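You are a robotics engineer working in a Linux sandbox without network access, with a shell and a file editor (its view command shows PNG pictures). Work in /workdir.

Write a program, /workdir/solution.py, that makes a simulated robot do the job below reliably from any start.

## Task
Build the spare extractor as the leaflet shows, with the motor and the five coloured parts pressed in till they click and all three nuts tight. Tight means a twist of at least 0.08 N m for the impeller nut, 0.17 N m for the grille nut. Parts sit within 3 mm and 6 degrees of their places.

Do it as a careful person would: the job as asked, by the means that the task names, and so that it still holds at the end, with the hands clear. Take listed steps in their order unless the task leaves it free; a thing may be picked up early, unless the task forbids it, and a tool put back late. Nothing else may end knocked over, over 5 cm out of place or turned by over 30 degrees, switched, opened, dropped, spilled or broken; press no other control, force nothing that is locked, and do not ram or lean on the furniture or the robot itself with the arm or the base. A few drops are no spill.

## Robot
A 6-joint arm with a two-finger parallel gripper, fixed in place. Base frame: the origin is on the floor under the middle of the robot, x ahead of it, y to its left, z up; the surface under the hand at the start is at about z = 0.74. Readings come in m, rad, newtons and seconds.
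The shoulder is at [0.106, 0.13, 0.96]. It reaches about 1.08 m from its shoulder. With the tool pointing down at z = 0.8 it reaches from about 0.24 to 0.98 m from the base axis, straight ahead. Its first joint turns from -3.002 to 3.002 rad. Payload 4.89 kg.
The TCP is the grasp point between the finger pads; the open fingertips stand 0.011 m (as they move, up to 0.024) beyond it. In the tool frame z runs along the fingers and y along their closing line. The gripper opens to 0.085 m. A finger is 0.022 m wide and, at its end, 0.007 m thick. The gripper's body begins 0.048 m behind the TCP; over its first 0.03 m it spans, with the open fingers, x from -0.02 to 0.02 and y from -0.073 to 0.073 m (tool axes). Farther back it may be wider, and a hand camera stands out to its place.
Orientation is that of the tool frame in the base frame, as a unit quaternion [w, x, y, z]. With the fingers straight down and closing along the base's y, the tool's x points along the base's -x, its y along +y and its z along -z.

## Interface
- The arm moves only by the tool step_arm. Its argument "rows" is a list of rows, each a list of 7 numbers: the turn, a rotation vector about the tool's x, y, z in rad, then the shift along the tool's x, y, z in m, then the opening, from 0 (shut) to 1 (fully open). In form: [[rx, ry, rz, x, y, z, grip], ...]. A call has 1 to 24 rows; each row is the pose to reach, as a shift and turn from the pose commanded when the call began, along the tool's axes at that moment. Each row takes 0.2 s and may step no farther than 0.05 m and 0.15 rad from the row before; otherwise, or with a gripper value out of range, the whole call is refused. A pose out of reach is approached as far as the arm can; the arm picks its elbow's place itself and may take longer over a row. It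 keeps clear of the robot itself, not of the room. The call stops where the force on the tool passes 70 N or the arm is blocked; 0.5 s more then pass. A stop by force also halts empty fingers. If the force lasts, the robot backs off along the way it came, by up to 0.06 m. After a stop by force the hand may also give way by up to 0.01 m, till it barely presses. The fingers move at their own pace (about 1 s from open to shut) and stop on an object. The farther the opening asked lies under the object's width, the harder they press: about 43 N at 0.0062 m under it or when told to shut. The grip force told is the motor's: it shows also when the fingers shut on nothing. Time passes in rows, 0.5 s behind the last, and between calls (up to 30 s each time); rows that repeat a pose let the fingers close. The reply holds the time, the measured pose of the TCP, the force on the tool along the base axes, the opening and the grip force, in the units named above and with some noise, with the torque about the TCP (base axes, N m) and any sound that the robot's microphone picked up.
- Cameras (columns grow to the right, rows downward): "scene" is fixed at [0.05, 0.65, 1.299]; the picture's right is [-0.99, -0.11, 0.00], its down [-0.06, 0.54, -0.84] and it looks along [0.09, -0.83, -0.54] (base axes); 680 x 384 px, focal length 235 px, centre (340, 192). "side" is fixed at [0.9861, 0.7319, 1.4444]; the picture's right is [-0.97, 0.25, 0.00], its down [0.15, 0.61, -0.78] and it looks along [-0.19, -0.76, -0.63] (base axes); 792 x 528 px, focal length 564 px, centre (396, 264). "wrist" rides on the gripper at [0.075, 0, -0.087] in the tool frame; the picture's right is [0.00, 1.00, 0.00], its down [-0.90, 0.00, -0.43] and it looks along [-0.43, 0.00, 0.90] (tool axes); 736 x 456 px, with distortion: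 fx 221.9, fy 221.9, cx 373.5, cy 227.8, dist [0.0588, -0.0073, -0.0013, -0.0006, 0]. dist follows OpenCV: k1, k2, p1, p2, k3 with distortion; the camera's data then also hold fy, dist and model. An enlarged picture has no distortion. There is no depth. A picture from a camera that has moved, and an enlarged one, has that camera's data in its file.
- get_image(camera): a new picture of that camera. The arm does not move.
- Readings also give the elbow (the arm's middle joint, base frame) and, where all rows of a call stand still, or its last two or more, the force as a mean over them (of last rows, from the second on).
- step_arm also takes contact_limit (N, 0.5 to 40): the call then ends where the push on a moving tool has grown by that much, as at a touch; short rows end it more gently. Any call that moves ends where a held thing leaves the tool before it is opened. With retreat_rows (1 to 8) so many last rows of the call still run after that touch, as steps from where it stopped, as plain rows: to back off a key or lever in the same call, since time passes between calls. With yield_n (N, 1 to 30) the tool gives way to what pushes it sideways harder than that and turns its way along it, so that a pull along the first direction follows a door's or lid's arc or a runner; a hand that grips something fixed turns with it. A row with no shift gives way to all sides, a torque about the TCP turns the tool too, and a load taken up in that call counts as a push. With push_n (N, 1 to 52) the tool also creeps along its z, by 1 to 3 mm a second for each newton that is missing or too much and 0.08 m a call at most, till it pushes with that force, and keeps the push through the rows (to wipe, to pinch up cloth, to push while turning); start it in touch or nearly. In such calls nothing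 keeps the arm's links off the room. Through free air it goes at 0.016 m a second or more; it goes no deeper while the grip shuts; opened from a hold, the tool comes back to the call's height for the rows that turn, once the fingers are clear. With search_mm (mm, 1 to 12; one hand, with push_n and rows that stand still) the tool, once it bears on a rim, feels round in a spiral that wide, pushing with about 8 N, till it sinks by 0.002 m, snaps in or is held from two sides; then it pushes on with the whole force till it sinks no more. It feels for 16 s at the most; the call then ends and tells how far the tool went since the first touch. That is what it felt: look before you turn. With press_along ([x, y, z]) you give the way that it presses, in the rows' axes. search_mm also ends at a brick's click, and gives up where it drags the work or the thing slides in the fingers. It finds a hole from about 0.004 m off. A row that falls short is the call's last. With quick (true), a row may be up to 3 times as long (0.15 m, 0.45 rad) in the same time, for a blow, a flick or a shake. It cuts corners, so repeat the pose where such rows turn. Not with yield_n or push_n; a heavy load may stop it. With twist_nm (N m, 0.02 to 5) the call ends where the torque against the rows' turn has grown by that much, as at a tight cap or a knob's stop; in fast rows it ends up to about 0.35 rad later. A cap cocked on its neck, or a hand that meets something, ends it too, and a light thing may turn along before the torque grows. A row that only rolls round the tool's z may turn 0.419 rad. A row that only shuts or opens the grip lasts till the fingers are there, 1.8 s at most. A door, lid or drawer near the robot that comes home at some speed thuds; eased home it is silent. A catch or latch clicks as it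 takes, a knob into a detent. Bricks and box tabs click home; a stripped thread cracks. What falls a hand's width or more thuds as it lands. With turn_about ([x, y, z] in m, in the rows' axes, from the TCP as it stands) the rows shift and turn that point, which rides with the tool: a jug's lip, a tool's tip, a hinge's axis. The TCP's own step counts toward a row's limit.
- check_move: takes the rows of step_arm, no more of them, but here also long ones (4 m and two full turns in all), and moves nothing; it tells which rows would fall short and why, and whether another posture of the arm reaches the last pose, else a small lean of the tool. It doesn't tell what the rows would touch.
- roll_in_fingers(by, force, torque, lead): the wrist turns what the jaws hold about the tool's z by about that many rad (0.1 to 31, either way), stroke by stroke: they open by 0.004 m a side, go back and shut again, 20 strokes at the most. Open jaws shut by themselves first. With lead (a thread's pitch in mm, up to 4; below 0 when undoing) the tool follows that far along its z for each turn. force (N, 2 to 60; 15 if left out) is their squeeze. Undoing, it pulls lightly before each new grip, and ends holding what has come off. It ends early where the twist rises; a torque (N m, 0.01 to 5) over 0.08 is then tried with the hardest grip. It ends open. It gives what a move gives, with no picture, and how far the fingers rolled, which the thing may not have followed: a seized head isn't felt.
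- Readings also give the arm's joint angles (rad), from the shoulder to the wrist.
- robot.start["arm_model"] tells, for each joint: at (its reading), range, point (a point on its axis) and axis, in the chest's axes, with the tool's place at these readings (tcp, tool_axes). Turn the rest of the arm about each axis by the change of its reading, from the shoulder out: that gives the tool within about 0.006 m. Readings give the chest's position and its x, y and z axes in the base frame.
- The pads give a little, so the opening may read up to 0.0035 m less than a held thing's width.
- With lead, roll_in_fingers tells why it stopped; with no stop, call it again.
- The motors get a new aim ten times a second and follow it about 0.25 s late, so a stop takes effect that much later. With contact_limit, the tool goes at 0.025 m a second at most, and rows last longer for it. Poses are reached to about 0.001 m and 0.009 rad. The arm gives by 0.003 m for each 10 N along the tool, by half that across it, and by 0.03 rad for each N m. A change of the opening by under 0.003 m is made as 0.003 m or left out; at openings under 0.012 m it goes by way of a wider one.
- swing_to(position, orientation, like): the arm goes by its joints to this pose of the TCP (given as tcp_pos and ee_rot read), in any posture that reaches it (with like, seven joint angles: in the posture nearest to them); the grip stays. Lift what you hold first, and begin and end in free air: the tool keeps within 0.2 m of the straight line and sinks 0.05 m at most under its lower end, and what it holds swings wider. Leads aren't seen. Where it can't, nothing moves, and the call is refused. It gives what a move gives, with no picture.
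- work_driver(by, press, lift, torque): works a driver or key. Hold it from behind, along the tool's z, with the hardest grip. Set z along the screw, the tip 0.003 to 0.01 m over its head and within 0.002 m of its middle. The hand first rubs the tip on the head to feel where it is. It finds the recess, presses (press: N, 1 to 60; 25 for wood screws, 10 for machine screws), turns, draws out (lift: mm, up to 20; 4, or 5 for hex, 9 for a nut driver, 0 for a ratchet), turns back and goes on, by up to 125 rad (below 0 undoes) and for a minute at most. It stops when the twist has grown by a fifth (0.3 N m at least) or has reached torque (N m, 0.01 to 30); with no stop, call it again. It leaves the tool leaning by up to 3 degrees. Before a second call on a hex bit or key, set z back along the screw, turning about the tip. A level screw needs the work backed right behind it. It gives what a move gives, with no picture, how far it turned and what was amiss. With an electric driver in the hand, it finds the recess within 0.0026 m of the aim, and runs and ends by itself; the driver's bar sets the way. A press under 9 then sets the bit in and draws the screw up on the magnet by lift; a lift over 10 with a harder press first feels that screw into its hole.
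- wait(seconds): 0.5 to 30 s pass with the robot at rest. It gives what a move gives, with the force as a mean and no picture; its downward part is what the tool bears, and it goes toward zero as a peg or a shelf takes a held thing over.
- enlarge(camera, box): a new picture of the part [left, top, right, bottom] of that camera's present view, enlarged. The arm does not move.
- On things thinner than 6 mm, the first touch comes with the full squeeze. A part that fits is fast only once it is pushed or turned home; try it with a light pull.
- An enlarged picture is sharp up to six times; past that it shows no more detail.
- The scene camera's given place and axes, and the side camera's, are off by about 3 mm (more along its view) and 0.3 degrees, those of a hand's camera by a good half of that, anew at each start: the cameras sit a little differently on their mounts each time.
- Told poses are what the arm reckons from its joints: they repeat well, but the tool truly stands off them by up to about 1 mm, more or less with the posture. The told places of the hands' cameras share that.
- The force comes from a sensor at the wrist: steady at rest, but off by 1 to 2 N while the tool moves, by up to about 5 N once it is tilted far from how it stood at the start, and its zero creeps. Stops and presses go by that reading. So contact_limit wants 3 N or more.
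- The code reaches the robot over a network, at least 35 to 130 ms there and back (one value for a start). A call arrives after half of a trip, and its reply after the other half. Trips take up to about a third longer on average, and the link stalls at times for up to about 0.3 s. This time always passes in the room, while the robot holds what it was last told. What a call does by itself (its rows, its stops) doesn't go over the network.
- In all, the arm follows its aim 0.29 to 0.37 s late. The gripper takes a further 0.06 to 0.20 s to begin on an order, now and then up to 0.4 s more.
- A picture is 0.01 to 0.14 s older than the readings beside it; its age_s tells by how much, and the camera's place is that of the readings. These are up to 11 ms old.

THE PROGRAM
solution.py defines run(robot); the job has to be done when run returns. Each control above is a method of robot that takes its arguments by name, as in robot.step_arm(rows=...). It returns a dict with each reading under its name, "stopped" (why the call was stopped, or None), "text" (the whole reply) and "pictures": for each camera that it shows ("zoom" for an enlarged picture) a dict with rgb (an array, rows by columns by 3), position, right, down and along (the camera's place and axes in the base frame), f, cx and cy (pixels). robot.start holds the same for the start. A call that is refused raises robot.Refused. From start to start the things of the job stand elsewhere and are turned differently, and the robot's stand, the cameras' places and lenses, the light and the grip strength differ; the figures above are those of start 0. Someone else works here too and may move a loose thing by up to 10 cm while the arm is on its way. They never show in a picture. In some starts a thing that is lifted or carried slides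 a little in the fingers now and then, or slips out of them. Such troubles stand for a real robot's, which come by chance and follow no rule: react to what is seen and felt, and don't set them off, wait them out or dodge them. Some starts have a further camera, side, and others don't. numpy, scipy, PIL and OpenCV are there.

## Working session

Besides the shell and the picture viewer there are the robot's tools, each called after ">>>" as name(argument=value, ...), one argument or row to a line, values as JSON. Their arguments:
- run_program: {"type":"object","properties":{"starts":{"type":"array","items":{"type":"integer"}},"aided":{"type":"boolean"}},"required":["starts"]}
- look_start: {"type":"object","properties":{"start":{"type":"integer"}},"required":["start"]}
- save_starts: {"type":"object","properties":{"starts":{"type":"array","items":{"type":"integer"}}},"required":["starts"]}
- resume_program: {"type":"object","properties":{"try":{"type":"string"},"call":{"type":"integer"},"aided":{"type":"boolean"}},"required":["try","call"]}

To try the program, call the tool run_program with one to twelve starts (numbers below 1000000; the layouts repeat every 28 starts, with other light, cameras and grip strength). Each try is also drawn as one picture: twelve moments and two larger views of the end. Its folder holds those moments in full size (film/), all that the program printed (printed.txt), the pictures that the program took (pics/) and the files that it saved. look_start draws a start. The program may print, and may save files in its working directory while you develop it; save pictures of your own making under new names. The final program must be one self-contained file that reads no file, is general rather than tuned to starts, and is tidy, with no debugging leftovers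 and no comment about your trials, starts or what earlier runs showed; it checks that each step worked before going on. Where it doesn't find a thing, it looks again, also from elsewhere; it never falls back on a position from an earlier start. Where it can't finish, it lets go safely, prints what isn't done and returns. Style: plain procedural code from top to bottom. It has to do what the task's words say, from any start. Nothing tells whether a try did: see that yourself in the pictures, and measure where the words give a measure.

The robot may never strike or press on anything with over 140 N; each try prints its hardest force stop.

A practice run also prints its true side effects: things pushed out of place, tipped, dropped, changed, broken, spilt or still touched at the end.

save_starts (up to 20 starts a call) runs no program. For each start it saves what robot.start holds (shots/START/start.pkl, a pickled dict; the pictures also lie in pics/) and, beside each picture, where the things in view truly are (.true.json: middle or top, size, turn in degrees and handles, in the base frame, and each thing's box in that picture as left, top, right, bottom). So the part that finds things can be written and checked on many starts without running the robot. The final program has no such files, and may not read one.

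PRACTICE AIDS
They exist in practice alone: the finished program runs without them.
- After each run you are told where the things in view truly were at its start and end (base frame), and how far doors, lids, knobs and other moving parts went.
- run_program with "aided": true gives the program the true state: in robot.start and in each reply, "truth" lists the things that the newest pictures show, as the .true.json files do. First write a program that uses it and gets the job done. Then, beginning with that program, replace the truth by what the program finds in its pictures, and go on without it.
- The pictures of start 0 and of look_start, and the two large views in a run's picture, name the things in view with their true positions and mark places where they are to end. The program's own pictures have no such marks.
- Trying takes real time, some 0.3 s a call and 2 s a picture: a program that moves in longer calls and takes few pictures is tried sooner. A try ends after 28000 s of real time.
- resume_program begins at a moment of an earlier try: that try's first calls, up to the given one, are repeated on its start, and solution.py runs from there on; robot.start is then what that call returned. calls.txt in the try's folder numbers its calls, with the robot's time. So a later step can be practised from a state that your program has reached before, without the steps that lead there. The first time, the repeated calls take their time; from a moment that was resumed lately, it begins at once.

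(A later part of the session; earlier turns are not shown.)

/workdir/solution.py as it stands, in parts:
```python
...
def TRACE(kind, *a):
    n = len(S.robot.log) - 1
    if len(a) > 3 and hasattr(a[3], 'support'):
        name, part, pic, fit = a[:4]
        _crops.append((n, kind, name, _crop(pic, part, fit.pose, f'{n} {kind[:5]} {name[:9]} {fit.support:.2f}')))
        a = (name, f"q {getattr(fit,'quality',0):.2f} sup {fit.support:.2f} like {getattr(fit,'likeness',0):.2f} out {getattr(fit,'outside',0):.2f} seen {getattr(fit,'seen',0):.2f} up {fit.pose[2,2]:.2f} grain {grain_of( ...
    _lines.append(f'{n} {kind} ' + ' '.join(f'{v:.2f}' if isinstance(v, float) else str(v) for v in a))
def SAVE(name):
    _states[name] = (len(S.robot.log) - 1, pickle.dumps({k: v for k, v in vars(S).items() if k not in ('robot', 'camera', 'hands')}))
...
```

>>> run_program(
  starts=[103,105,106,108,85,87,84,86,88,90,92,96],
  aided=true,
)

```text
start 103: the program ran to its end; ended at 1998 s after 833 calls; force stops 0; side effects: none; picture: runs/037_start103/film.png
truly, at the start (base frame, m): inlet ring middle [0.526, -0.405, 0.754], turned -54.0 degrees; fan impeller middle [0.612, -0.191, 0.752], turned -112.0 degrees; fan grille middle [0.917, 0.046, 0.766], turned -114.0 degrees; timer module middle [0.309, -0.269, 0.751], turned 61.0 degrees; humidity sensor middle [0.619, 0.09, 0.749], turned 158.0 degrees; terminal block middle [0.551, -0.118, 0.748], turned 152.0 degrees; motor capacitor middle [0.769, 0.197, 0.75], turned 81.0 degrees; pilot lamp middle [0.692, 0.188, 0.747], turned 92.0 degrees; fan motor middle [0.743, -0.429, 0.76], turned -176.0 degrees; impeller nut middle [0.821, -0.155, 0.746], turned -72.0 degrees; grille nut middle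 [0.835, 0.246, 0.747], turned 71.0 degrees; grille nut middle [0.469, -0.13, 0.747], turned 178.0 degrees
truly, at the end (base frame, m): inlet ring middle [0.729, -0.091, 0.813], turned -25.0 degrees; fan impeller middle [0.727, -0.093, 0.819], turned -127.0 degrees; fan grille middle [0.729, -0.091, 0.825], turned -135.0 degrees; timer module middle [0.726, 0.004, 0.812], turned 45.0 degrees; humidity sensor middle [0.631, -0.091, 0.813], turned 46.0 degrees; terminal block middle [0.824, -0.098, 0.813], turned 45.0 degrees; motor capacitor middle [0.728, -0.188, 0.813], turned 115.0 degrees; pilot lamp middle [0.675, -0.039, 0.813], turned 133.0 degrees; fan motor middle [0.728, -0.092, 0.8], turned -17.0 degrees; impeller nut middle [0.728, -0.092, 0.838], turned -40.0 degrees; grille nut middle [0.782, -0.038, 0.839], turned 41.0 degrees; grille nut middle [0.675, -0.146, 0.839], turned 160.0 degrees; extractor fan leaflet middle [0.977, -0.26, 0.873], turned -139.0 degrees
The extractor is built.
calls 834 pictures 175 robot time 1998.3 cpu 98

start 105: the program ran to its end; ended at 2002 s after 850 calls; force stops 0; side effects: none; picture: runs/037_start105/film.png
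truly, at the start (base frame, m): inlet ring middle [0.588, -0.465, 0.754], turned 129.0 degrees; fan impeller middle [0.718, -0.335, 0.752], turned 13.0 degrees; fan grille middle [1.12, -0.06, 0.766], turned -83.0 degrees; timer module middle [0.548, -0.262, 0.751], turned -75.0 degrees; humidity sensor middle [0.504, -0.378, 0.749], turned 79.0 degrees; terminal block middle [0.788, -0.394, 0.748], turned 41.0 degrees; motor capacitor middle [1.036, 0.259, 0.75], turned 29.0 degrees; pilot lamp middle [0.835, -0.004, 0.747], turned 153.0 degrees; fan motor middle [0.656, -0.147, 0.76], turned 25.0 degrees; impeller nut middle [0.574, -0.171, 0.746], turned 48.0 degrees; grille nut middle [0.716, -0.205, 0.747], turned 146.0 degrees; grille nut middle [0.972, 0.063, 0.747], turned -74.0 degrees
truly, at the end (base frame, m): inlet ring middle [0.87, -0.162, 0.813], turned 156.0 degrees; fan impeller middle [0.871, -0.161, 0.819], turned 36.0 degrees; fan grille middle [0.87, -0.163, 0.825], turned 45.0 degrees; timer module middle [0.867, -0.066, 0.813], turned -135.0 degrees; humidity sensor middle [0.772, -0.161, 0.813], turned 45.0 degrees; terminal block middle [0.966, -0.168, 0.812], turned -135.0 degrees; motor capacitor middle [0.87, -0.259, 0.813], turned 116.0 degrees; pilot lamp middle [0.817, -0.11, 0.813], turned -134.0 degrees; fan motor middle [0.87, -0.163, 0.8], turned 138.0 degrees; impeller nut middle [0.87, -0.163, 0.838], turned 60.0 degrees; grille nut middle [0.816, -0.216, 0.839], turned 76.0 degrees; grille nut middle [0.923, -0.109, 0.839], turned -92.0 degrees; extractor fan leaflet middle [0.992, -0.466, 0.873], turned -149.0 degrees
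the arm was stopped: stopped in row 5: the held thing left the tool; the commanded pose is now the measured one
the arm was stopped: stopped in row 4: the held thing left the tool; the commanded pose is now the measured one
The extractor is built.
calls 851 pictures 160 robot time 2001.9 cpu 51

start 106: the program ran to its end; ended at 1938 s after 786 calls; force stops 0; side effects: none; picture: runs/037_start106/film.png
truly, at the start (base frame, m): inlet ring middle [0.195, -0.828, 0.754], turned -167.0 degrees; fan impeller middle [0.339, -0.659, 0.752], turned 37.0 degrees; fan grille middle [0.847, -0.621, 0.766], turned -94.0 degrees; timer module middle [0.346, -0.417, 0.751], turned 160.0 degrees; humidity sensor middle [0.538, -0.524, 0.749], turned -158.0 degrees; terminal block middle [0.078, -0.542, 0.748], turned 156.0 degrees; motor capacitor middle [0.507, -0.742, 0.75], turned -13.0 degrees; pilot lamp middle [0.688, -0.626, 0.747], turned 152.0 degrees; fan motor middle [0.222, -0.492, 0.76], turned 165.0 degrees; impeller nut middle [0.122, -0.663, 0.746], turned -94.0 degrees; grille nut middle [0.39, -0.493, 0.747], turned 127.0 degrees; grille nut middle [0.731, -0.463, 0.747], turned 9.0 degrees
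truly, at the end (base frame, m): inlet ring middle [0.499, -0.63, 0.813], turned -137.0 degrees; fan impeller middle [0.501, -0.629, 0.819], turned 46.0 degrees; fan grille middle [0.499, -0.63, 0.825], turned 0.0 degrees; timer module middle [0.566, -0.56, 0.812], turned 0.0 degrees; humidity sensor middle [0.432, -0.56, 0.813], turned -1.0 degrees; terminal block middle [0.564, -0.702, 0.812], turned 0.0 degrees; motor capacitor middle [0.432, -0.698, 0.813], turned 31.0 degrees; pilot lamp middle [0.5, -0.555, 0.813], turned 73.0 degrees; fan motor middle [0.5, -0.63, 0.8], turned 59.0 degrees; impeller nut middle [0.5, -0.63, 0.838], turned -64.0 degrees; grille nut middle [0.424, -0.63, 0.839], turned 113.0 degrees; grille nut middle [0.576, -0.63, 0.839], turned -16.0 degrees; extractor fan leaflet middle [0.499, -0.923, 0.873], turned 170.0 degrees
the arm was stopped: stopped in row 11: the held thing left the tool; the commanded pose is now the measured one
The extractor is built.
calls 787 pictures 157 robot time 1937.7 cpu 56

start 108: the program ran to its end; ended at 1785 s after 733 calls; force stops 0; side effects: none; picture: runs/037_start108/film.png
truly, at the start (base frame, m): inlet ring middle [0.715, 0.403, 0.754], turned 37.0 degrees; fan impeller middle [0.598, 0.586, 0.752], turned -51.0 degrees; fan grille middle [0.255, 0.917, 0.766], turned -28.0 degrees; timer module middle [0.386, 0.557, 0.751], turned 74.0 degrees; humidity sensor middle [0.415, 0.478, 0.749], turned -140.0 degrees; terminal block middle [0.661, 0.523, 0.748], turned -79.0 degrees; motor capacitor middle [0.097, 0.773, 0.75], turned -114.0 degrees; pilot lamp middle [0.263, 0.688, 0.747], turned -99.0 degrees; fan motor middle [0.566, 0.312, 0.76], turned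 -152.0 degrees; impeller nut middle [0.594, 0.477, 0.746], turned 145.0 degrees; grille nut middle [0.258, 0.569, 0.747], turned -56.0 degrees; grille nut middle [0.487, 0.416, 0.747], turned 165.0 degrees
truly, at the end (base frame, m): inlet ring middle [0.446, 0.657, 0.813], turned 55.0 degrees; fan impeller middle [0.447, 0.657, 0.819], turned -25.0 degrees; fan grille middle [0.446, 0.658, 0.825], turned -45.0 degrees; timer module middle [0.349, 0.655, 0.813], turned 135.0 degrees; humidity sensor middle [0.444, 0.56, 0.813], turned 134.0 degrees; terminal block middle [0.451, 0.754, 0.813], turned 135.0 degrees; motor capacitor middle [0.542, 0.658, 0.813], turned 160.0 degrees; pilot lamp middle [0.392, 0.605, 0.813], turned -177.0 degrees; fan motor middle [0.445, 0.658, 0.8], turned -170.0 degrees; impeller nut middle [0.445, 0.658, 0.838], turned 168.0 degrees; grille nut middle [0.392, 0.711, 0.839], turned -53.0 degrees; grille nut middle [0.499, 0.604, 0.839], turned 158.0 degrees; extractor fan leaflet middle [0.713, 0.82, 0.873], turned -37.0 degrees
The extractor is built.
calls 734 pictures 138 robot time 1784.7 cpu 44

start 85: the program ran to its end; ended at 1900 s after 801 calls; force stops 1, the hardest at 70 N; side effects: none; picture: runs/037_start85/film.png
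truly, at the start (base frame, m): inlet ring middle [0.64, -0.532, 0.754], turned 37.0 degrees; fan impeller middle [0.731, -0.411, 0.752], turned 42.0 degrees; fan grille middle [1.09, -0.027, 0.766], turned -45.0 degrees; timer module middle [0.466, -0.38, 0.751], turned -150.0 degrees; humidity sensor middle [0.503, -0.437, 0.749], turned -73.0 degrees; terminal block middle [0.511, -0.334, 0.748], turned 109.0 degrees; motor capacitor middle [0.725, -0.103, 0.75], turned 150.0 degrees; pilot lamp middle [0.845, -0.036, 0.747], turned -156.0 degrees; fan motor middle [0.668, -0.286, 0.76], turned 53.0 degrees; impeller nut middle [0.401, -0.35, 0.746], turned 60.0 degrees; grille nut middle [0.995, 0.121, 0.747], turned -25.0 degrees; grille nut middle [0.595, -0.168, 0.747], turned -35.0 degrees
truly, at the end (base frame, m): inlet ring middle [0.799, -0.233, 0.813], turned 66.0 degrees; fan impeller middle [0.8, -0.232, 0.819], turned 65.0 degrees; fan grille middle [0.799, -0.234, 0.825], turned 45.0 degrees; timer module middle [0.796, -0.137, 0.812], turned -135.0 degrees; humidity sensor middle [0.701, -0.232, 0.812], turned 45.0 degrees; terminal block middle [0.895, -0.239, 0.812], turned 45.0 degrees; motor capacitor middle [0.799, -0.33, 0.813], turned 86.0 degrees; pilot lamp middle [0.746, -0.18, 0.813], turned 106.0 degrees; fan motor middle [0.799, -0.234, 0.8], turned 103.0 degrees; impeller nut middle [0.799, -0.234, 0.838], turned 96.0 degrees; grille nut middle [0.853, -0.18, 0.839], turned -42.0 degrees; grille nut middle [0.745, -0.287, 0.839], turned -46.0 degrees; extractor fan leaflet middle [1.012, -0.455, 0.873], turned -130.0 degrees
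the arm was stopped: stopped in row 11: the held thing left the tool; the commanded pose is now the measured one
the arm was stopped: stopped in row 5: the held thing left the tool; the commanded pose is now the measured one
The extractor is built.
calls 802 pictures 159 robot time 1899.6 cpu 56

start 87: the program ran to its end; ended at 1963 s after 846 calls; force stops 0; side effects: none; picture: runs/037_start87/film.png
truly, at the start (base frame, m): inlet ring middle [0.454, -0.469, 0.754], turned 95.0 degrees; fan impeller middle [0.526, -0.312, 0.752], turned 42.0 degrees; fan grille middle [1.002, 0.02, 0.766], turned -120.0 degrees; timer module middle [0.692, -0.539, 0.751], turned -35.0 degrees; humidity sensor middle [0.787, -0.344, 0.749], turned -106.0 degrees; terminal block middle [0.357, -0.374, 0.748], turned -36.0 degrees; motor capacitor middle [0.752, 0.082, 0.75], turned 61.0 degrees; pilot lamp middle [0.737, -0.066, 0.747], turned 72.0 degrees; fan motor middle [0.607, -0.129, 0.76], turned 96.0 degrees; impeller nut middle [0.489, -0.234, 0.746], turned -113.0 degrees; grille nut middle [0.848, -0.165, 0.747], turned -16.0 degrees; grille nut middle [0.839, -0.061, 0.747], turned 75.0 degrees
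truly, at the end (base frame, m): inlet ring middle [0.728, -0.233, 0.813], turned 116.0 degrees; fan impeller middle [0.729, -0.233, 0.819], turned 62.0 degrees; fan grille middle [0.728, -0.234, 0.825], turned -135.0 degrees; timer module middle [0.725, -0.137, 0.813], turned 45.0 degrees; humidity sensor middle [0.631, -0.232, 0.813], turned -135.0 degrees; terminal block middle [0.824, -0.239, 0.813], turned -135.0 degrees; motor capacitor middle [0.728, -0.33, 0.812], turned 98.0 degrees; pilot lamp middle [0.675, -0.18, 0.813], turned 97.0 degrees; fan motor middle [0.728, -0.234, 0.8], turned -147.0 degrees; impeller nut middle [0.728, -0.234, 0.838], turned -90.0 degrees; grille nut middle [0.782, -0.18, 0.839], turned -69.0 degrees; grille nut middle [0.675, -0.287, 0.839], turned 28.0 degrees; extractor fan leaflet middle [1.002, -0.401, 0.873], turned -118.0 degrees
the arm was stopped: stopped in row 5: the held thing left the tool; the commanded pose is now the measured one
The extractor is built.
calls 847 pictures 165 robot time 1962.8 cpu 60

start 84: the program ran to its end; ended at 1767 s after 718 calls; force stops 1, the hardest at 70 N; side effects: none; picture: runs/037_start84/film.png
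truly, at the start (base frame, m): inlet ring middle [0.569, -0.433, 0.754], turned -34.0 degrees; fan impeller middle [0.784, -0.367, 0.752], turned -121.0 degrees; fan grille middle [1.033, 0.13, 0.766], turned -173.0 degrees; timer module middle [0.548, -0.267, 0.751], turned 18.0 degrees; humidity sensor middle [0.456, -0.256, 0.749], turned 76.0 degrees; terminal block middle [0.424, -0.371, 0.748], turned 82.0 degrees; motor capacitor middle [0.75, -0.022, 0.75], turned -153.0 degrees; pilot lamp middle [0.813, 0.07, 0.747], turned 94.0 degrees; fan motor middle [0.694, -0.224, 0.76], turned 50.0 degrees; impeller nut middle [0.558, -0.182, 0.746], turned -45.0 degrees; grille nut middle [0.658, -0.101, 0.747], turned -101.0 degrees; grille nut middle [0.907, 0.002, 0.747], turned -106.0 degrees
truly, at the end (base frame, m): inlet ring middle [0.835, -0.127, 0.813], turned -5.0 degrees; fan impeller middle [0.834, -0.128, 0.819], turned -115.0 degrees; fan grille middle [0.834, -0.126, 0.825], turned -135.0 degrees; timer module middle [0.832, -0.031, 0.813], turned 45.0 degrees; humidity sensor middle [0.737, -0.126, 0.813], turned 46.0 degrees; terminal block middle [0.931, -0.133, 0.813], turned 46.0 degrees; motor capacitor middle [0.834, -0.223, 0.812], turned 113.0 degrees; pilot lamp middle [0.781, -0.074, 0.813], turned -151.0 degrees; fan motor middle [0.834, -0.127, 0.8], turned -130.0 degrees; impeller nut middle [0.834, -0.127, 0.838], turned -27.0 degrees; grille nut middle [0.888, -0.074, 0.839], turned -110.0 degrees; grille nut middle [0.781, -0.181, 0.839], turned -167.0 degrees; extractor fan leaflet middle [1.13, -0.252, 0.873], turned -134.0 degrees
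The extractor is built.
calls 719 pictures 137 robot time 1766.8 cpu 47

start 86: the program ran to its end; ended at 1777 s after 745 calls; force stops 0; side effects: none; picture: runs/037_start86/film.png
truly, at the start (base frame, m): inlet ring middle [0.478, -0.535, 0.754], turned -140.0 degrees; fan impeller middle [0.669, -0.35, 0.752], turned 80.0 degrees; fan grille middle [1.029, -0.021, 0.766], turned -63.0 degrees; timer module middle [0.639, -0.173, 0.751], turned -109.0 degrees; humidity sensor middle [0.541, -0.437, 0.749], turned 131.0 degrees; terminal block middle [0.58, -0.285, 0.748], turned 88.0 degrees; motor capacitor middle [0.73, -0.112, 0.75], turned -94.0 degrees; pilot lamp middle [0.868, 0.078, 0.747], turned -138.0 degrees; fan motor middle [0.578, -0.132, 0.76], turned 124.0 degrees; impeller nut middle [0.864, -0.105, 0.746], turned -65.0 degrees; grille nut middle [0.659, -0.08, 0.747], turned -14.0 degrees; grille nut middle [0.747, -0.037, 0.747], turned -97.0 degrees
truly, at the end (base frame, m): inlet ring middle [0.799, -0.234, 0.813], turned -93.0 degrees; fan impeller middle [0.799, -0.232, 0.819], turned 91.0 degrees; fan grille middle [0.799, -0.234, 0.825], turned -135.0 degrees; timer module middle [0.796, -0.137, 0.812], turned -134.0 degrees; humidity sensor middle [0.701, -0.232, 0.813], turned 45.0 degrees; terminal block middle [0.895, -0.239, 0.813], turned -135.0 degrees; motor capacitor middle [0.799, -0.33, 0.813], turned 102.0 degrees; pilot lamp middle [0.746, -0.18, 0.813], turned -144.0 degrees; fan motor middle [0.799, -0.234, 0.8], turned 88.0 degrees; impeller nut middle [0.799, -0.234, 0.838], turned -118.0 degrees; grille nut middle [0.745, -0.287, 0.839], turned -49.0 degrees; grille nut middle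 [0.853, -0.18, 0.839], turned -104.0 degrees; extractor fan leaflet middle [0.895, -0.468, 0.873], turned -130.0 degrees
The extractor is built.
calls 746 pictures 136 robot time 1776.9 cpu 43

start 88: the program ran to its end; ended at 1806 s after 766 calls; force stops 0; side effects: none; picture: runs/037_start88/film.png
truly, at the start (base frame, m): inlet ring middle [0.686, -0.673, 0.754], turned -27.0 degrees; fan impeller middle [0.754, -0.399, 0.752], turned 113.0 degrees; fan grille middle [1.063, -0.076, 0.766], turned -133.0 degrees; timer module middle [0.647, -0.185, 0.751], turned 89.0 degrees; humidity sensor middle [0.612, -0.398, 0.749], turned 108.0 degrees; terminal block middle [0.55, -0.456, 0.748], turned -37.0 degrees; motor capacitor middle [0.865, 0.043, 0.75], turned 116.0 degrees; pilot lamp middle [1.019, 0.09, 0.747], turned 103.0 degrees; fan motor middle [0.552, -0.322, 0.76], turned 125.0 degrees; impeller nut middle [0.53, -0.575, 0.746], turned -78.0 degrees; grille nut middle [0.723, -0.175, 0.747], turned 144.0 degrees; grille nut middle [0.974, 0.058, 0.747], turned 147.0 degrees
truly, at the end (base frame, m): inlet ring middle [0.835, -0.268, 0.813], turned -11.0 degrees; fan impeller middle [0.835, -0.267, 0.819], turned 81.0 degrees; fan grille middle [0.833, -0.268, 0.825], turned -135.0 degrees; timer module middle [0.832, -0.173, 0.812], turned -135.0 degrees; humidity sensor middle [0.737, -0.267, 0.812], turned 45.0 degrees; terminal block middle [0.931, -0.274, 0.812], turned 45.0 degrees; motor capacitor middle [0.834, -0.365, 0.813], turned -162.0 degrees; pilot lamp middle [0.781, -0.216, 0.813], turned 130.0 degrees; fan motor middle [0.834, -0.269, 0.8], turned 81.0 degrees; impeller nut middle [0.834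, -0.269, 0.838], turned -111.0 degrees; grille nut middle [0.781, -0.322, 0.839], turned 121.0 degrees; grille nut middle [0.888, -0.215, 0.839], turned 123.0 degrees; extractor fan leaflet middle [1.007, -0.483, 0.873], turned -127.0 degrees
The extractor is built.
calls 767 pictures 139 robot time 1805.8 cpu 48

start 90: the program ran to its end; ended at 1894 s after 800 calls; force stops 0; side effects: none; picture: runs/037_start90/film.png
truly, at the start (base frame, m): inlet ring middle [0.608, -0.525, 0.754], turned -36.0 degrees; fan impeller middle [0.642, -0.336, 0.752], turned -142.0 degrees; fan grille middle [1.074, 0.067, 0.766], turned 98.0 degrees; timer module middle [0.556, -0.266, 0.751], turned 86.0 degrees; humidity sensor middle [0.822, 0.095, 0.749], turned 123.0 degrees; terminal block middle [0.724, -0.421, 0.748], turned 27.0 degrees; motor capacitor middle [0.849, 0.007, 0.75], turned 113.0 degrees; pilot lamp middle [0.887, 0.167, 0.747], turned -119.0 degrees; fan motor middle [0.742, -0.264, 0.76], turned -95.0 degrees; impeller nut middle [0.686, -0.194, 0.746], turned 114.0 degrees; grille nut middle [0.732, -0.066, 0.747], turned -12.0 degrees; grille nut middle [0.79, -0.052, 0.747], turned 78.0 degrees
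truly, at the end (base frame, m): inlet ring middle [0.869, -0.163, 0.813], turned 1.0 degrees; fan impeller middle [0.869, -0.164, 0.819], turned -127.0 degrees; fan grille middle [0.87, -0.163, 0.825], turned 45.0 degrees; timer module middle [0.867, -0.066, 0.812], turned 45.0 degrees; humidity sensor middle [0.772, -0.161, 0.813], turned 46.0 degrees; terminal block middle [0.966, -0.168, 0.812], turned -135.0 degrees; motor capacitor middle [0.87, -0.259, 0.813], turned 112.0 degrees; pilot lamp middle [0.817, -0.11, 0.813], turned 119.0 degrees; fan motor middle [0.87, -0.163, 0.8], turned 91.0 degrees; impeller nut middle [0.87, -0.163, 0.838], turned 122.0 degrees; grille nut middle [0.816, -0.216, 0.839], turned -39.0 degrees; grille nut middle [0.923, -0.109, 0.839], turned 80.0 degrees; extractor fan leaflet middle [0.985, -0.426, 0.873], turned -127.0 degrees
the terminal block has moved
the arm was stopped: stopped in row 9: the held thing left the tool; the commanded pose is now the measured one
The extractor is built.
calls 801 pictures 164 robot time 1894.0 cpu 54

start 92: the program ran to its end; ended at 1850 s after 735 calls; force stops 0; side effects: none; picture: runs/037_start92/film.png
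truly, at the start (base frame, m): inlet ring middle [0.478, -0.304, 0.754], turned -54.0 degrees; fan impeller middle [0.748, -0.481, 0.752], turned -15.0 degrees; fan grille middle [1.035, 0.047, 0.766], turned 60.0 degrees; timer module middle [0.615, -0.355, 0.751], turned -71.0 degrees; humidity sensor middle [0.81, -0.277, 0.749], turned 40.0 degrees; terminal block middle [0.614, -0.12, 0.748], turned -52.0 degrees; motor capacitor middle [1.046, 0.249, 0.75], turned -46.0 degrees; pilot lamp middle [0.721, -0.057, 0.747], turned 157.0 degrees; fan motor middle [0.679, -0.254, 0.76], turned 156.0 degrees; impeller nut middle [0.922, -0.314, 0.746], turned 50.0 degrees; grille nut middle [0.922, 0.145, 0.747], turned -175.0 degrees; grille nut middle [0.752, -0.012, 0.747], turned 4.0 degrees
truly, at the end (base frame, m): inlet ring middle [0.835, -0.127, 0.813], turned -25.0 degrees; fan impeller middle [0.836, -0.127, 0.819], turned 7.0 degrees; fan grille middle [0.834, -0.127, 0.825], turned 45.0 degrees; timer module middle [0.832, -0.031, 0.813], turned 45.0 degrees; terminal block middle [0.931, -0.133, 0.813], turned 45.0 degrees; motor capacitor middle [0.834, -0.223, 0.813], turned 81.0 degrees; pilot lamp middle [0.781, -0.074, 0.813], turned 120.0 degrees; fan motor middle [0.834, -0.127, 0.8], turned 117.0 degrees; impeller nut middle [0.834, -0.127, 0.838], turned 59.0 degrees; grille nut middle [0.888, -0.074, 0.839], turned 177.0 degrees; grille nut middle [0.781, -0.181, 0.839], turned -15.0 degrees; extractor fan leaflet middle [1.105, -0.331, 0.873], turned -135.0 degrees
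The extractor is built.
calls 736 pictures 147 robot time 1849.9 cpu 48

start 96: the program ran to its end; ended at 1920 s after 778 calls; force stops 1, the hardest at 70 N; side effects: none; picture: runs/037_start96/film.png
truly, at the start (base frame, m): inlet ring middle [0.707, -0.585, 0.754], turned -32.0 degrees; fan impeller middle [0.49, -0.492, 0.752], turned -57.0 degrees; fan grille middle [1.053, -0.079, 0.766], turned -40.0 degrees; timer module middle [0.763, -0.058, 0.751], turned -60.0 degrees; humidity sensor middle [0.689, -0.404, 0.749], turned 66.0 degrees; terminal block middle [0.653, -0.483, 0.748], turned 101.0 degrees; motor capacitor middle [0.927, -0.017, 0.75], turned -151.0 degrees; pilot lamp middle [0.865, -0.055, 0.747], turned 42.0 degrees; fan motor middle [0.758, -0.144, 0.76], turned 54.0 degrees; impeller nut middle [0.72, -0.341, 0.746], turned 88.0 degrees; grille nut middle [0.701, -0.229, 0.747], turned 82.0 degrees; grille nut middle [0.854, 0.013, 0.747], turned 22.0 degrees
truly, at the end (base frame, m): inlet ring middle [0.87, -0.233, 0.813], turned -1.0 degrees; fan impeller middle [0.871, -0.234, 0.819], turned -13.0 degrees; fan grille middle [0.869, -0.233, 0.825], turned 45.0 degrees; timer module middle [0.867, -0.137, 0.812], turned 45.0 degrees; humidity sensor middle [0.772, -0.232, 0.813], turned 44.0 degrees; terminal block middle [0.966, -0.239, 0.812], turned -135.0 degrees; motor capacitor middle [0.87, -0.33, 0.812], turned 108.0 degrees; pilot lamp middle [0.817, -0.18, 0.813], turned -139.0 degrees; fan motor middle [0.87, -0.234, 0.8], turned 107.0 degrees; impeller nut middle [0.87, -0.234, 0.838], turned 102.0 degrees; grille nut middle [0.923, -0.18, 0.839], turned 66.0 degrees; grille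 nut middle [0.816, -0.287, 0.839], turned -10.0 degrees; extractor fan leaflet middle [1.127, -0.421, 0.873], turned -151.0 degrees
the arm was stopped: stopped in row 24: the held thing left the tool; the commanded pose is now the measured one
The extractor is built.
calls 779 pictures 177 robot time 1919.5 cpu 63
```

```bash
cd /workdir; for r in runs/037_*; do echo "== $r"; grep -B2 -A1 -E "STOPPED" $r/trace.txt | grep -B2 -A1 -E "STOPPED.*(force|blocked|left|leant)" | cut -c1-190; done; python dev/drops.py 037 | tail -12
```

```text
== runs/037_start103
== runs/037_start105
502 hover motor q 0.57 sup 0.70 like 0.84 out 0.05 seen 1.00 up 1.00 grain 0.35 err [ 1.73 -0.18  0.4 ] [-0.18 -0.17  0.  ]
508 grip motor 39.70 40 [0.3 0.  0.7]
510 STOPPED stopped in row 5: the held thing left the tool; the commanded pose is now the measured one
510 TROUBLE the arm was stopped: stopped in row 5: the held thing left the tool; the commanded pose is now the measured one
--
599 hover inlet ring q 0.80 sup 0.84 like 0.95 out 0.00 seen 0.83 up 1.00 grain 0.37 err [ 1.75 -0.58  0.15] [ 0.3  -0.09  0.  ]
603 grip inlet ring 4.00 4.50 [0.7 0.4 0.4]
604 STOPPED stopped in row 4: the held thing left the tool; the commanded pose is now the measured one
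604 TROUBLE the arm was stopped: stopped in row 4: the held thing left the tool; the commanded pose is now the measured one
== runs/037_start106
504 hover motor q 0.56 sup 0.69 like 0.85 out 0.06 seen 0.87 up 0.00 grain 0.30 err [ 0.14  1.3  -0.44] [-0.   -1.11  0.  ]
508 grip motor 39.60 40 [-0.7 -0.4  0.7]
510 STOPPED stopped in row 11: the held thing left the tool; the commanded pose is now the measured one
510 TROUBLE the arm was stopped: stopped in row 11: the held thing left the tool; the commanded pose is now the measured one
== runs/037_start108
== runs/037_start84
400 push 18 [ -0.34 -96.41  55.28] [-1.9  0.7 18.1]
401 push 25 [ -0.14 -96.21  54.18] [-3.2  1.4 24.7]
402 STOPPED stopped in row 3: the force on the tool passed its limit at 70 N (the readings are from after the stop); the commanded pose is now the measured one
402 HEARD : snap
== runs/037_start85
145 hover humidity sensor q 0.86 sup 0.98 like 0.88 out 0.00 seen 1.00 up 1.00 grain 0.16 err [ 0.4   0.3  -0.79] [-0.08 -0.26  0.  ]
151 grip humidity sensor 18.10 18.00 [-0.1  0.3  0. ]
153 STOPPED stopped in row 11: the held thing left the tool; the commanded pose is now the measured one
153 TROUBLE the arm was stopped: stopped in row 11: the held thing left the tool; the commanded pose is now the measured one
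--
161 hover humidity sensor q 0.94 sup 0.98 like 0.96 out 0.00 seen 1.00 up 1.00 grain 0.16 err [ 0.78  0.51 -0.8 ] [-0.22 -0.05  0.  ]
165 grip humidity sensor 26.00 26.00 [0.3 0.1 0.8]
167 STOPPED stopped in row 5: the held thing left the tool; the commanded pose is now the measured one
167 TROUBLE the arm was stopped: stopped in row 5: the held thing left the tool; the commanded pose is now the measured one
--
204 push 25 [-96.87   1.55  55.18] [-3.3  0.4 24.9]
205 push 32 [-97.27   1.35  54.28] [-2.8  1.6 31.4]
206 STOPPED stopped in row 3: the force on the tool passed its limit at 70 N (the readings are from after the stop); the commanded pose is now the measured one
206 HEARD : snap
== runs/037_start86
== runs/037_start87
557 hover motor q 0.46 sup 0.61 like 0.83 out 0.14 seen 1.00 up 1.00 grain 0.35 err [ 0.7   0.35 -0.16] [-0.18  0.18 -0.  ]
563 grip motor 39.70 40 [-0.3 -0.8 -0.5]
564 STOPPED stopped in row 5: the held thing left the tool; the commanded pose is now the measured one
564 TROUBLE the arm was stopped: stopped in row 5: the held thing left the tool; the commanded pose is now the measured one
== runs/037_start88
== runs/037_start90
282 hover timer q 0.90 sup 0.97 like 0.93 out 0.00 seen 1.00 up 1.00 grain 0.18 err [ 0.44 -0.45 -1.01] [-0.34 -0.45  0.  ]
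288 grip timer 22.10 22.00 [-0.1  0.   0.5]
290 STOPPED stopped in row 9: the held thing left the tool; the commanded pose is now the measured one
290 HEARD : thud
== runs/037_start92
== runs/037_start96
250 push 25 [-3.75 97.06 55.08] [-1.4 -0.3 24.6]
251 push 32 [-3.65 96.66 54.38] [-2.8  0.2 30.6]
252 STOPPED stopped in row 3: the force on the tool passed its limit at 70 N (the readings are from after the stop); the commanded pose is now the measured one
252 HEARD : snap
--
352 hover capacitor q 0.81 sup 0.87 like 0.94 out 0.00 seen 1.00 up -0.00 grain 0.13 err [0.06 0.32 0.1 ] [ 0.02 -0.54 -0.  ]
358 grip capacitor 20.10 19.60 [ 1.2 -1.4 -0.9]
360 STOPPED stopped in row 24: the held thing left the tool; the commanded pose is now the measured one
360 TROUBLE the arm was stopped: stopped in row 24: the held thing left the tool; the commanded pose is now the measured one
037_start105 510 motor dt 3 h 190 from pick 10 v 129 -> (array([-37., -44.,  20.]), 90)
037_start105 604 inlet ring dt 2 h 62 from pick 0 v 0 -> (array([-34., -36.,  14.]), 0)
037_start106 510 motor dt 4 h 72 from pick 11 v 8 -> (array([-28., -53.,  20.]), 90)
037_start85 153 humidity sensor dt 5 h 120 from pick 302 v 156 -> (array([-36., -64.,  13.]), 0)
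037_start85 167 humidity sensor dt 3 h 116 from pick 95 v 149 -> (array([-34., -60.,  13.]), 0)
037_start87 564 motor dt 2 h 76 from pick 1 v 0 -> (array([-2., -1., 40.]), 0)
037_start90 290 timer dt 4 h 137 from pick 186 v 159 -> (array([-76., -22.,  13.]), 0)
037_start96 360 capacitor dt 7 h 53 from pick 32 v 0 -> (array([ -2., -18.,  13.]), 0)
```

```bash
cd /workdir; cat dev/drops.py; python dev/drops.py 020; cat runs/03[27]*/trace.txt runs/029*/trace.txt | grep HEARD | cut -d' ' -f2- | sort | uniq -c
```

```text
"""all drops in the recorded runs"""
import sys,glob,pickle,os,numpy as np
np.set_printoptions(precision=0,suppress=True,linewidth=200)
TN={'terminal block':'terminal block','humidity sensor':'humidity sensor','timer':'timer module','pilot lamp':'pilot lamp','capacitor':'motor capacitor','motor':'fan motor','inlet ring':'inlet ring','impeller nut':'impeller nut','impeller':'fan impeller','first grille nut':'grille nut','second grille nut':'grille nut','grille':'fan grille'}
for d in sorted(glob.glob('/workdir/runs/*')):
    if len(sys.argv)>1 and os.path.basename(d)<sys.argv[1]: continue
    if not os.path.exists(d+'/trace.txt') or not os.path.exists(d+'/log.pkl'): continue
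    T=open(d+'/trace.txt').read().split('\n'); L=pickle.load(open(d+'/log.pkl','rb')); part=None; g=0; ng=0
    for l in T:
        w=l.split(' ')
        if len(w)>2 and w[1]=='grip':
            part=max((k for k in TN if ' '.join(w[2:]).startswith(k)),key=len,default=None); g=int(w[0]); ng+=1
        if len(w)>2 and w[1]=='STOPPED' and 'left the tool' in l and part:
            c=int(w[0]); r=L[c][2]; p=np.array(r['tcp_pos'])*1000; p0=np.array(L[g][2]['tcp_pos'])*1000
            rows=np.array(L[c][1]['rows']); k=int(l.split('row ')[1].split(':')[0])-1
            v=np.linalg.norm(rows[k,3:6]-(rows[k-1,3:6] if k else 0))*5000
            end=None
            for n,kw,rr in L[c:]:
                t=[t for t in rr.get('truth',[]) if t['name']==TN[part]] if rr.get('pictures') else []
                if t: end=min(t,key=lambda t:np.linalg.norm(np.array(t['centre'])*1000-p)); break
            print(os.path.basename(d),c,part,'dt',round(r['time_s']-L[g][2]['time_s']),'h',round(p[2]-740),'from pick',round(np.linalg.norm((p-p0)[:2])),'v',round(v),'->',end and (np.array(end['centre'])*1000-[p[0],p[1],740],end['tilt']))
024_start2 142 humidity sensor dt 9 h 61 from pick 96 v 0 -> (array([14., 39.,  9.]), 90)
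027_start2 227 timer dt 5 h 60 from pick 1 v 0 -> (array([ 14., -70.,  13.]), 180)
027_start2 679 inlet ring dt 4 h 190 from pick 32 v 144 -> (array([-37., -15.,  14.]), 0)
027_start2 697 inlet ring dt 4 h 193 from pick 84 v 160 -> (array([-56.,  23.,  14.]), 0)
029_start61 497 motor dt 48 h 110 from pick 394 v 58 -> (array([ 0.,  0., 60.]), 0)
029_start65 166 humidity sensor dt 3 h 81 from pick 8 v 33 -> (array([ 2., 52.,  9.]), 90)
029_start66 83 terminal block dt 6 h 107 from pick 17 v 49 -> (array([31.,  6.,  8.]), 90)
029_start66 99 terminal block dt 4 h 57 from pick 24 v 0 -> (array([2., 2., 8.]), 90)
029_start66 182 humidity sensor dt 6 h 52 from pick 137 v 45 -> (array([  3., -45.,   9.]), 90)
029_start68 378 capacitor dt 6 h 136 from pick 28 v 86 -> (array([-1007.,  1234.,  -730.]), 90)
029_start70 152 humidity sensor dt 10 h 62 from pick 94 v 0 -> (array([-10.,  30.,  13.]), 0)
032_start75 464 capacitor dt 4 h 146 from pick 136 v 148 -> (array([-106.,  126.,   13.]), 0)
032_start75 544 motor dt 6 h 61 from pick 151 v 0 -> (array([ 49., -55.,  20.]), 90)
032_start78 69 terminal block dt 4 h 49 from pick 107 v 130 -> (array([-80.,  41.,   8.]), 90)
032_start78 224 humidity sensor dt 4 h 128 from pick 107 v 108 -> (array([49., 41., 13.]), 0)
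032_start80 63 terminal block dt 5 h 48 from pick 264 v 0 -> (array([-5.,  1.,  8.]), 90)
032_start81 164 humidity sensor dt 5 h 65 from pick 21 v 12 -> (array([24.,  0.,  9.]), 90)
032_start81 501 motor dt 4 h 161 from pick 125 v 148 -> (array([-15.,  17.,  20.]), 90)
032_start83 499 motor dt 46 h 88 from pick 325 v 0 -> (array([-1., -0., 60.]), 0)
037_start105 510 motor dt 3 h 190 from pick 10 v 129 -> (array([-37., -44.,  20.]), 90)
037_start105 604 inlet ring dt 2 h 62 from pick 0 v 0 -> (array([-34., -36.,  14.]), 0)
037_start106 510 motor dt 4 h 72 from pick 11 v 8 -> (array([-28., -53.,  20.]), 90)
037_start85 153 humidity sensor dt 5 h 120 from pick 302 v 156 -> (array([-36., -64.,  13.]), 0)
037_start85 167 humidity sensor dt 3 h 116 from pick 95 v 149 -> (array([-34., -60.,  13.]), 0)
037_start87 564 motor dt 2 h 76 from pick 1 v 0 -> (array([-2., -1., 40.]), 0)
037_start90 290 timer dt 4 h 137 from pick 186 v 159 -> (array([-76., -22.,  13.]), 0)
037_start96 360 capacitor dt 7 h 53 from pick 32 v 0 -> (array([ -2., -18.,  13.]), 0)
    196 HEARD : snap
      4 HEARD : thud
      1 HEARD : thud, thud, thud, thud
```

```bash
cd /workdir; cp -r src src_v4; cat > final.sh <<'E'
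#!/bin/bash
cd /workdir/src; cat a_base.py b_pictures.py c_space.py d_housing.py e_bench.py f_parts.py g_see.py h_plan.py i_do.py j_run.py | grep -vE '^\s*(TRACE|SAVE)\(' > ${1:-/workdir/solution.py}
python -m py_compile ${1:-/workdir/solution.py} && wc -l ${1:-/workdir/solution.py}
E
chmod +x final.sh; ./final.sh /tmp/final.py; awk 'length>120{print FILENAME":"FNR": "length}' /tmp/final.py; python -m pyflakes /tmp/final.py 2>&1 | head; python -m pylint --version 2>&1 | head -1; cd src; for f in [a-j]_*.py; do awk 'length>120 && !/TRACE/{print FILENAME":"FNR": "$0}' $f; done
```

```text
1825 /tmp/final.py
/tmp/final.py:177: 123
/tmp/final.py:353: 124
/tmp/final.py:535: 121
/tmp/final.py:855: 126
/tmp/final.py:881: 126
/tmp/final.py:894: 121
/tmp/final.py:924: 146
/tmp/final.py:976: 122
/tmp/final.py:1116: 127
/tmp/final.py:1160: 121
/tmp/final.py:1170: 123
/tmp/final.py:1244: 123
/tmp/final.py:1255: 134
/tmp/final.py:1339: 140
/tmp/final.py:1342: 132
/tmp/final.py:1390: 132
/tmp/final.py:1522: 124
python3.13: No module named pyflakes
python3.13: No module named pylint
a_base.py:177:                 + [[x, v, z, 11] for v in (-7, 7) for x, z in ((72, -101), (78, -111), (93, -104), (85, -89), (55, -110))])
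b_pictures.py:164:                               misfit=np.sum(np.log1p((np.where(weights > 0.3, np.minimum(abs(errors), 1), 1) / 0.12) ** 2)))
c_space.py:181:     for margin, detour, rise in itertools.product((14, 5), (0, 0.15, 0.5), (0, 20, 40, 60, 85, 115, 150, 200, 270, 350)):
f_parts.py:21:             points += [circle(max(radius - inset, (radius + bore) / 2), level, 8 + int(radius / 2), x, y) for level in levels]
f_parts.py:47:                            top=Z * solids[0][2] * 2, straddle=0, force=18, pose=None, found=False, evidence=0.0, in_hand=None,
f_parts.py:60:     return new_part(name, look, [block(half_x - 0.1, half_y - 0.1, 26.8, 1.3) + 0.1 * Z], [solid(0, 27, half_x, half_y)],
f_parts.py:90:                      tips=[(Z * z, None, 40, 9) for z in (3, 41)], patch=22 * Z, rests=[X], clicks=True, bar=0.3, snug=3.5, straddle=17, force=52)
g_see.py:18:     light = lightness(rgb) - np.percentile(lightness(bench if len(bench) > 20 else coarse), 85 if look == "black" else 50)
g_see.py:158:     tint = (chroma(sample(pic.rgb, pixels[None, seen])[0]) - S.bench_chroma - [0.12, -0.12]) @ unit(np.array(TINTS[part.look]))
g_see.py:205:     missing = sorted((part for part in loose if not part.found), key=lambda part: (part.look not in TINTS, -part.radius))
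g_see.py:215:         fits = [best_fit(part, pic, place, screens) for place in candidates(part, pic, view) if grain_of(pic, place) < 2.2]
h_plan.py:28:             if joints is not None and joints_for(shift(25 * Z + 15 * unit((S.base - tip) * [1, 1, 0])) @ tool) is not None:
h_plan.py:39:     slanted = [unit(Z + lean * heading(inward + a * DEG)) for lean in (0.45, 1.2, 2.5) for a in (0, 45, -45, 90, -90, 135, -135, 180)]
h_plan.py:123:         level = np.cross(steepest * np.sign(steepest[2]), Z) if up or not part.round else np.cross(turned[:3, 2], turned[:3, 2] * [1, 1, 0])
h_plan.py:126:         if abs(turned[2, 2] - up) > 0.1 or there[2, 2] > -0.45 or min(apply(there, hand[:, :3])[:, 2] - hand[:, 3]) < S.bench + 1.2:
h_plan.py:174:     neighbours = [other for other in loose if distances(apply(other.pose, other.skin), pack([(part.pose, part.solids)])).min() < 35]
i_do.py:78:     slides = [fit_part(part, pic, shift(-drop * Z) @ pose, (2, 1, 0.7), screens, (1.5, 0.6, 1.5, 0.004, 0.012, 0.012), axes)
```

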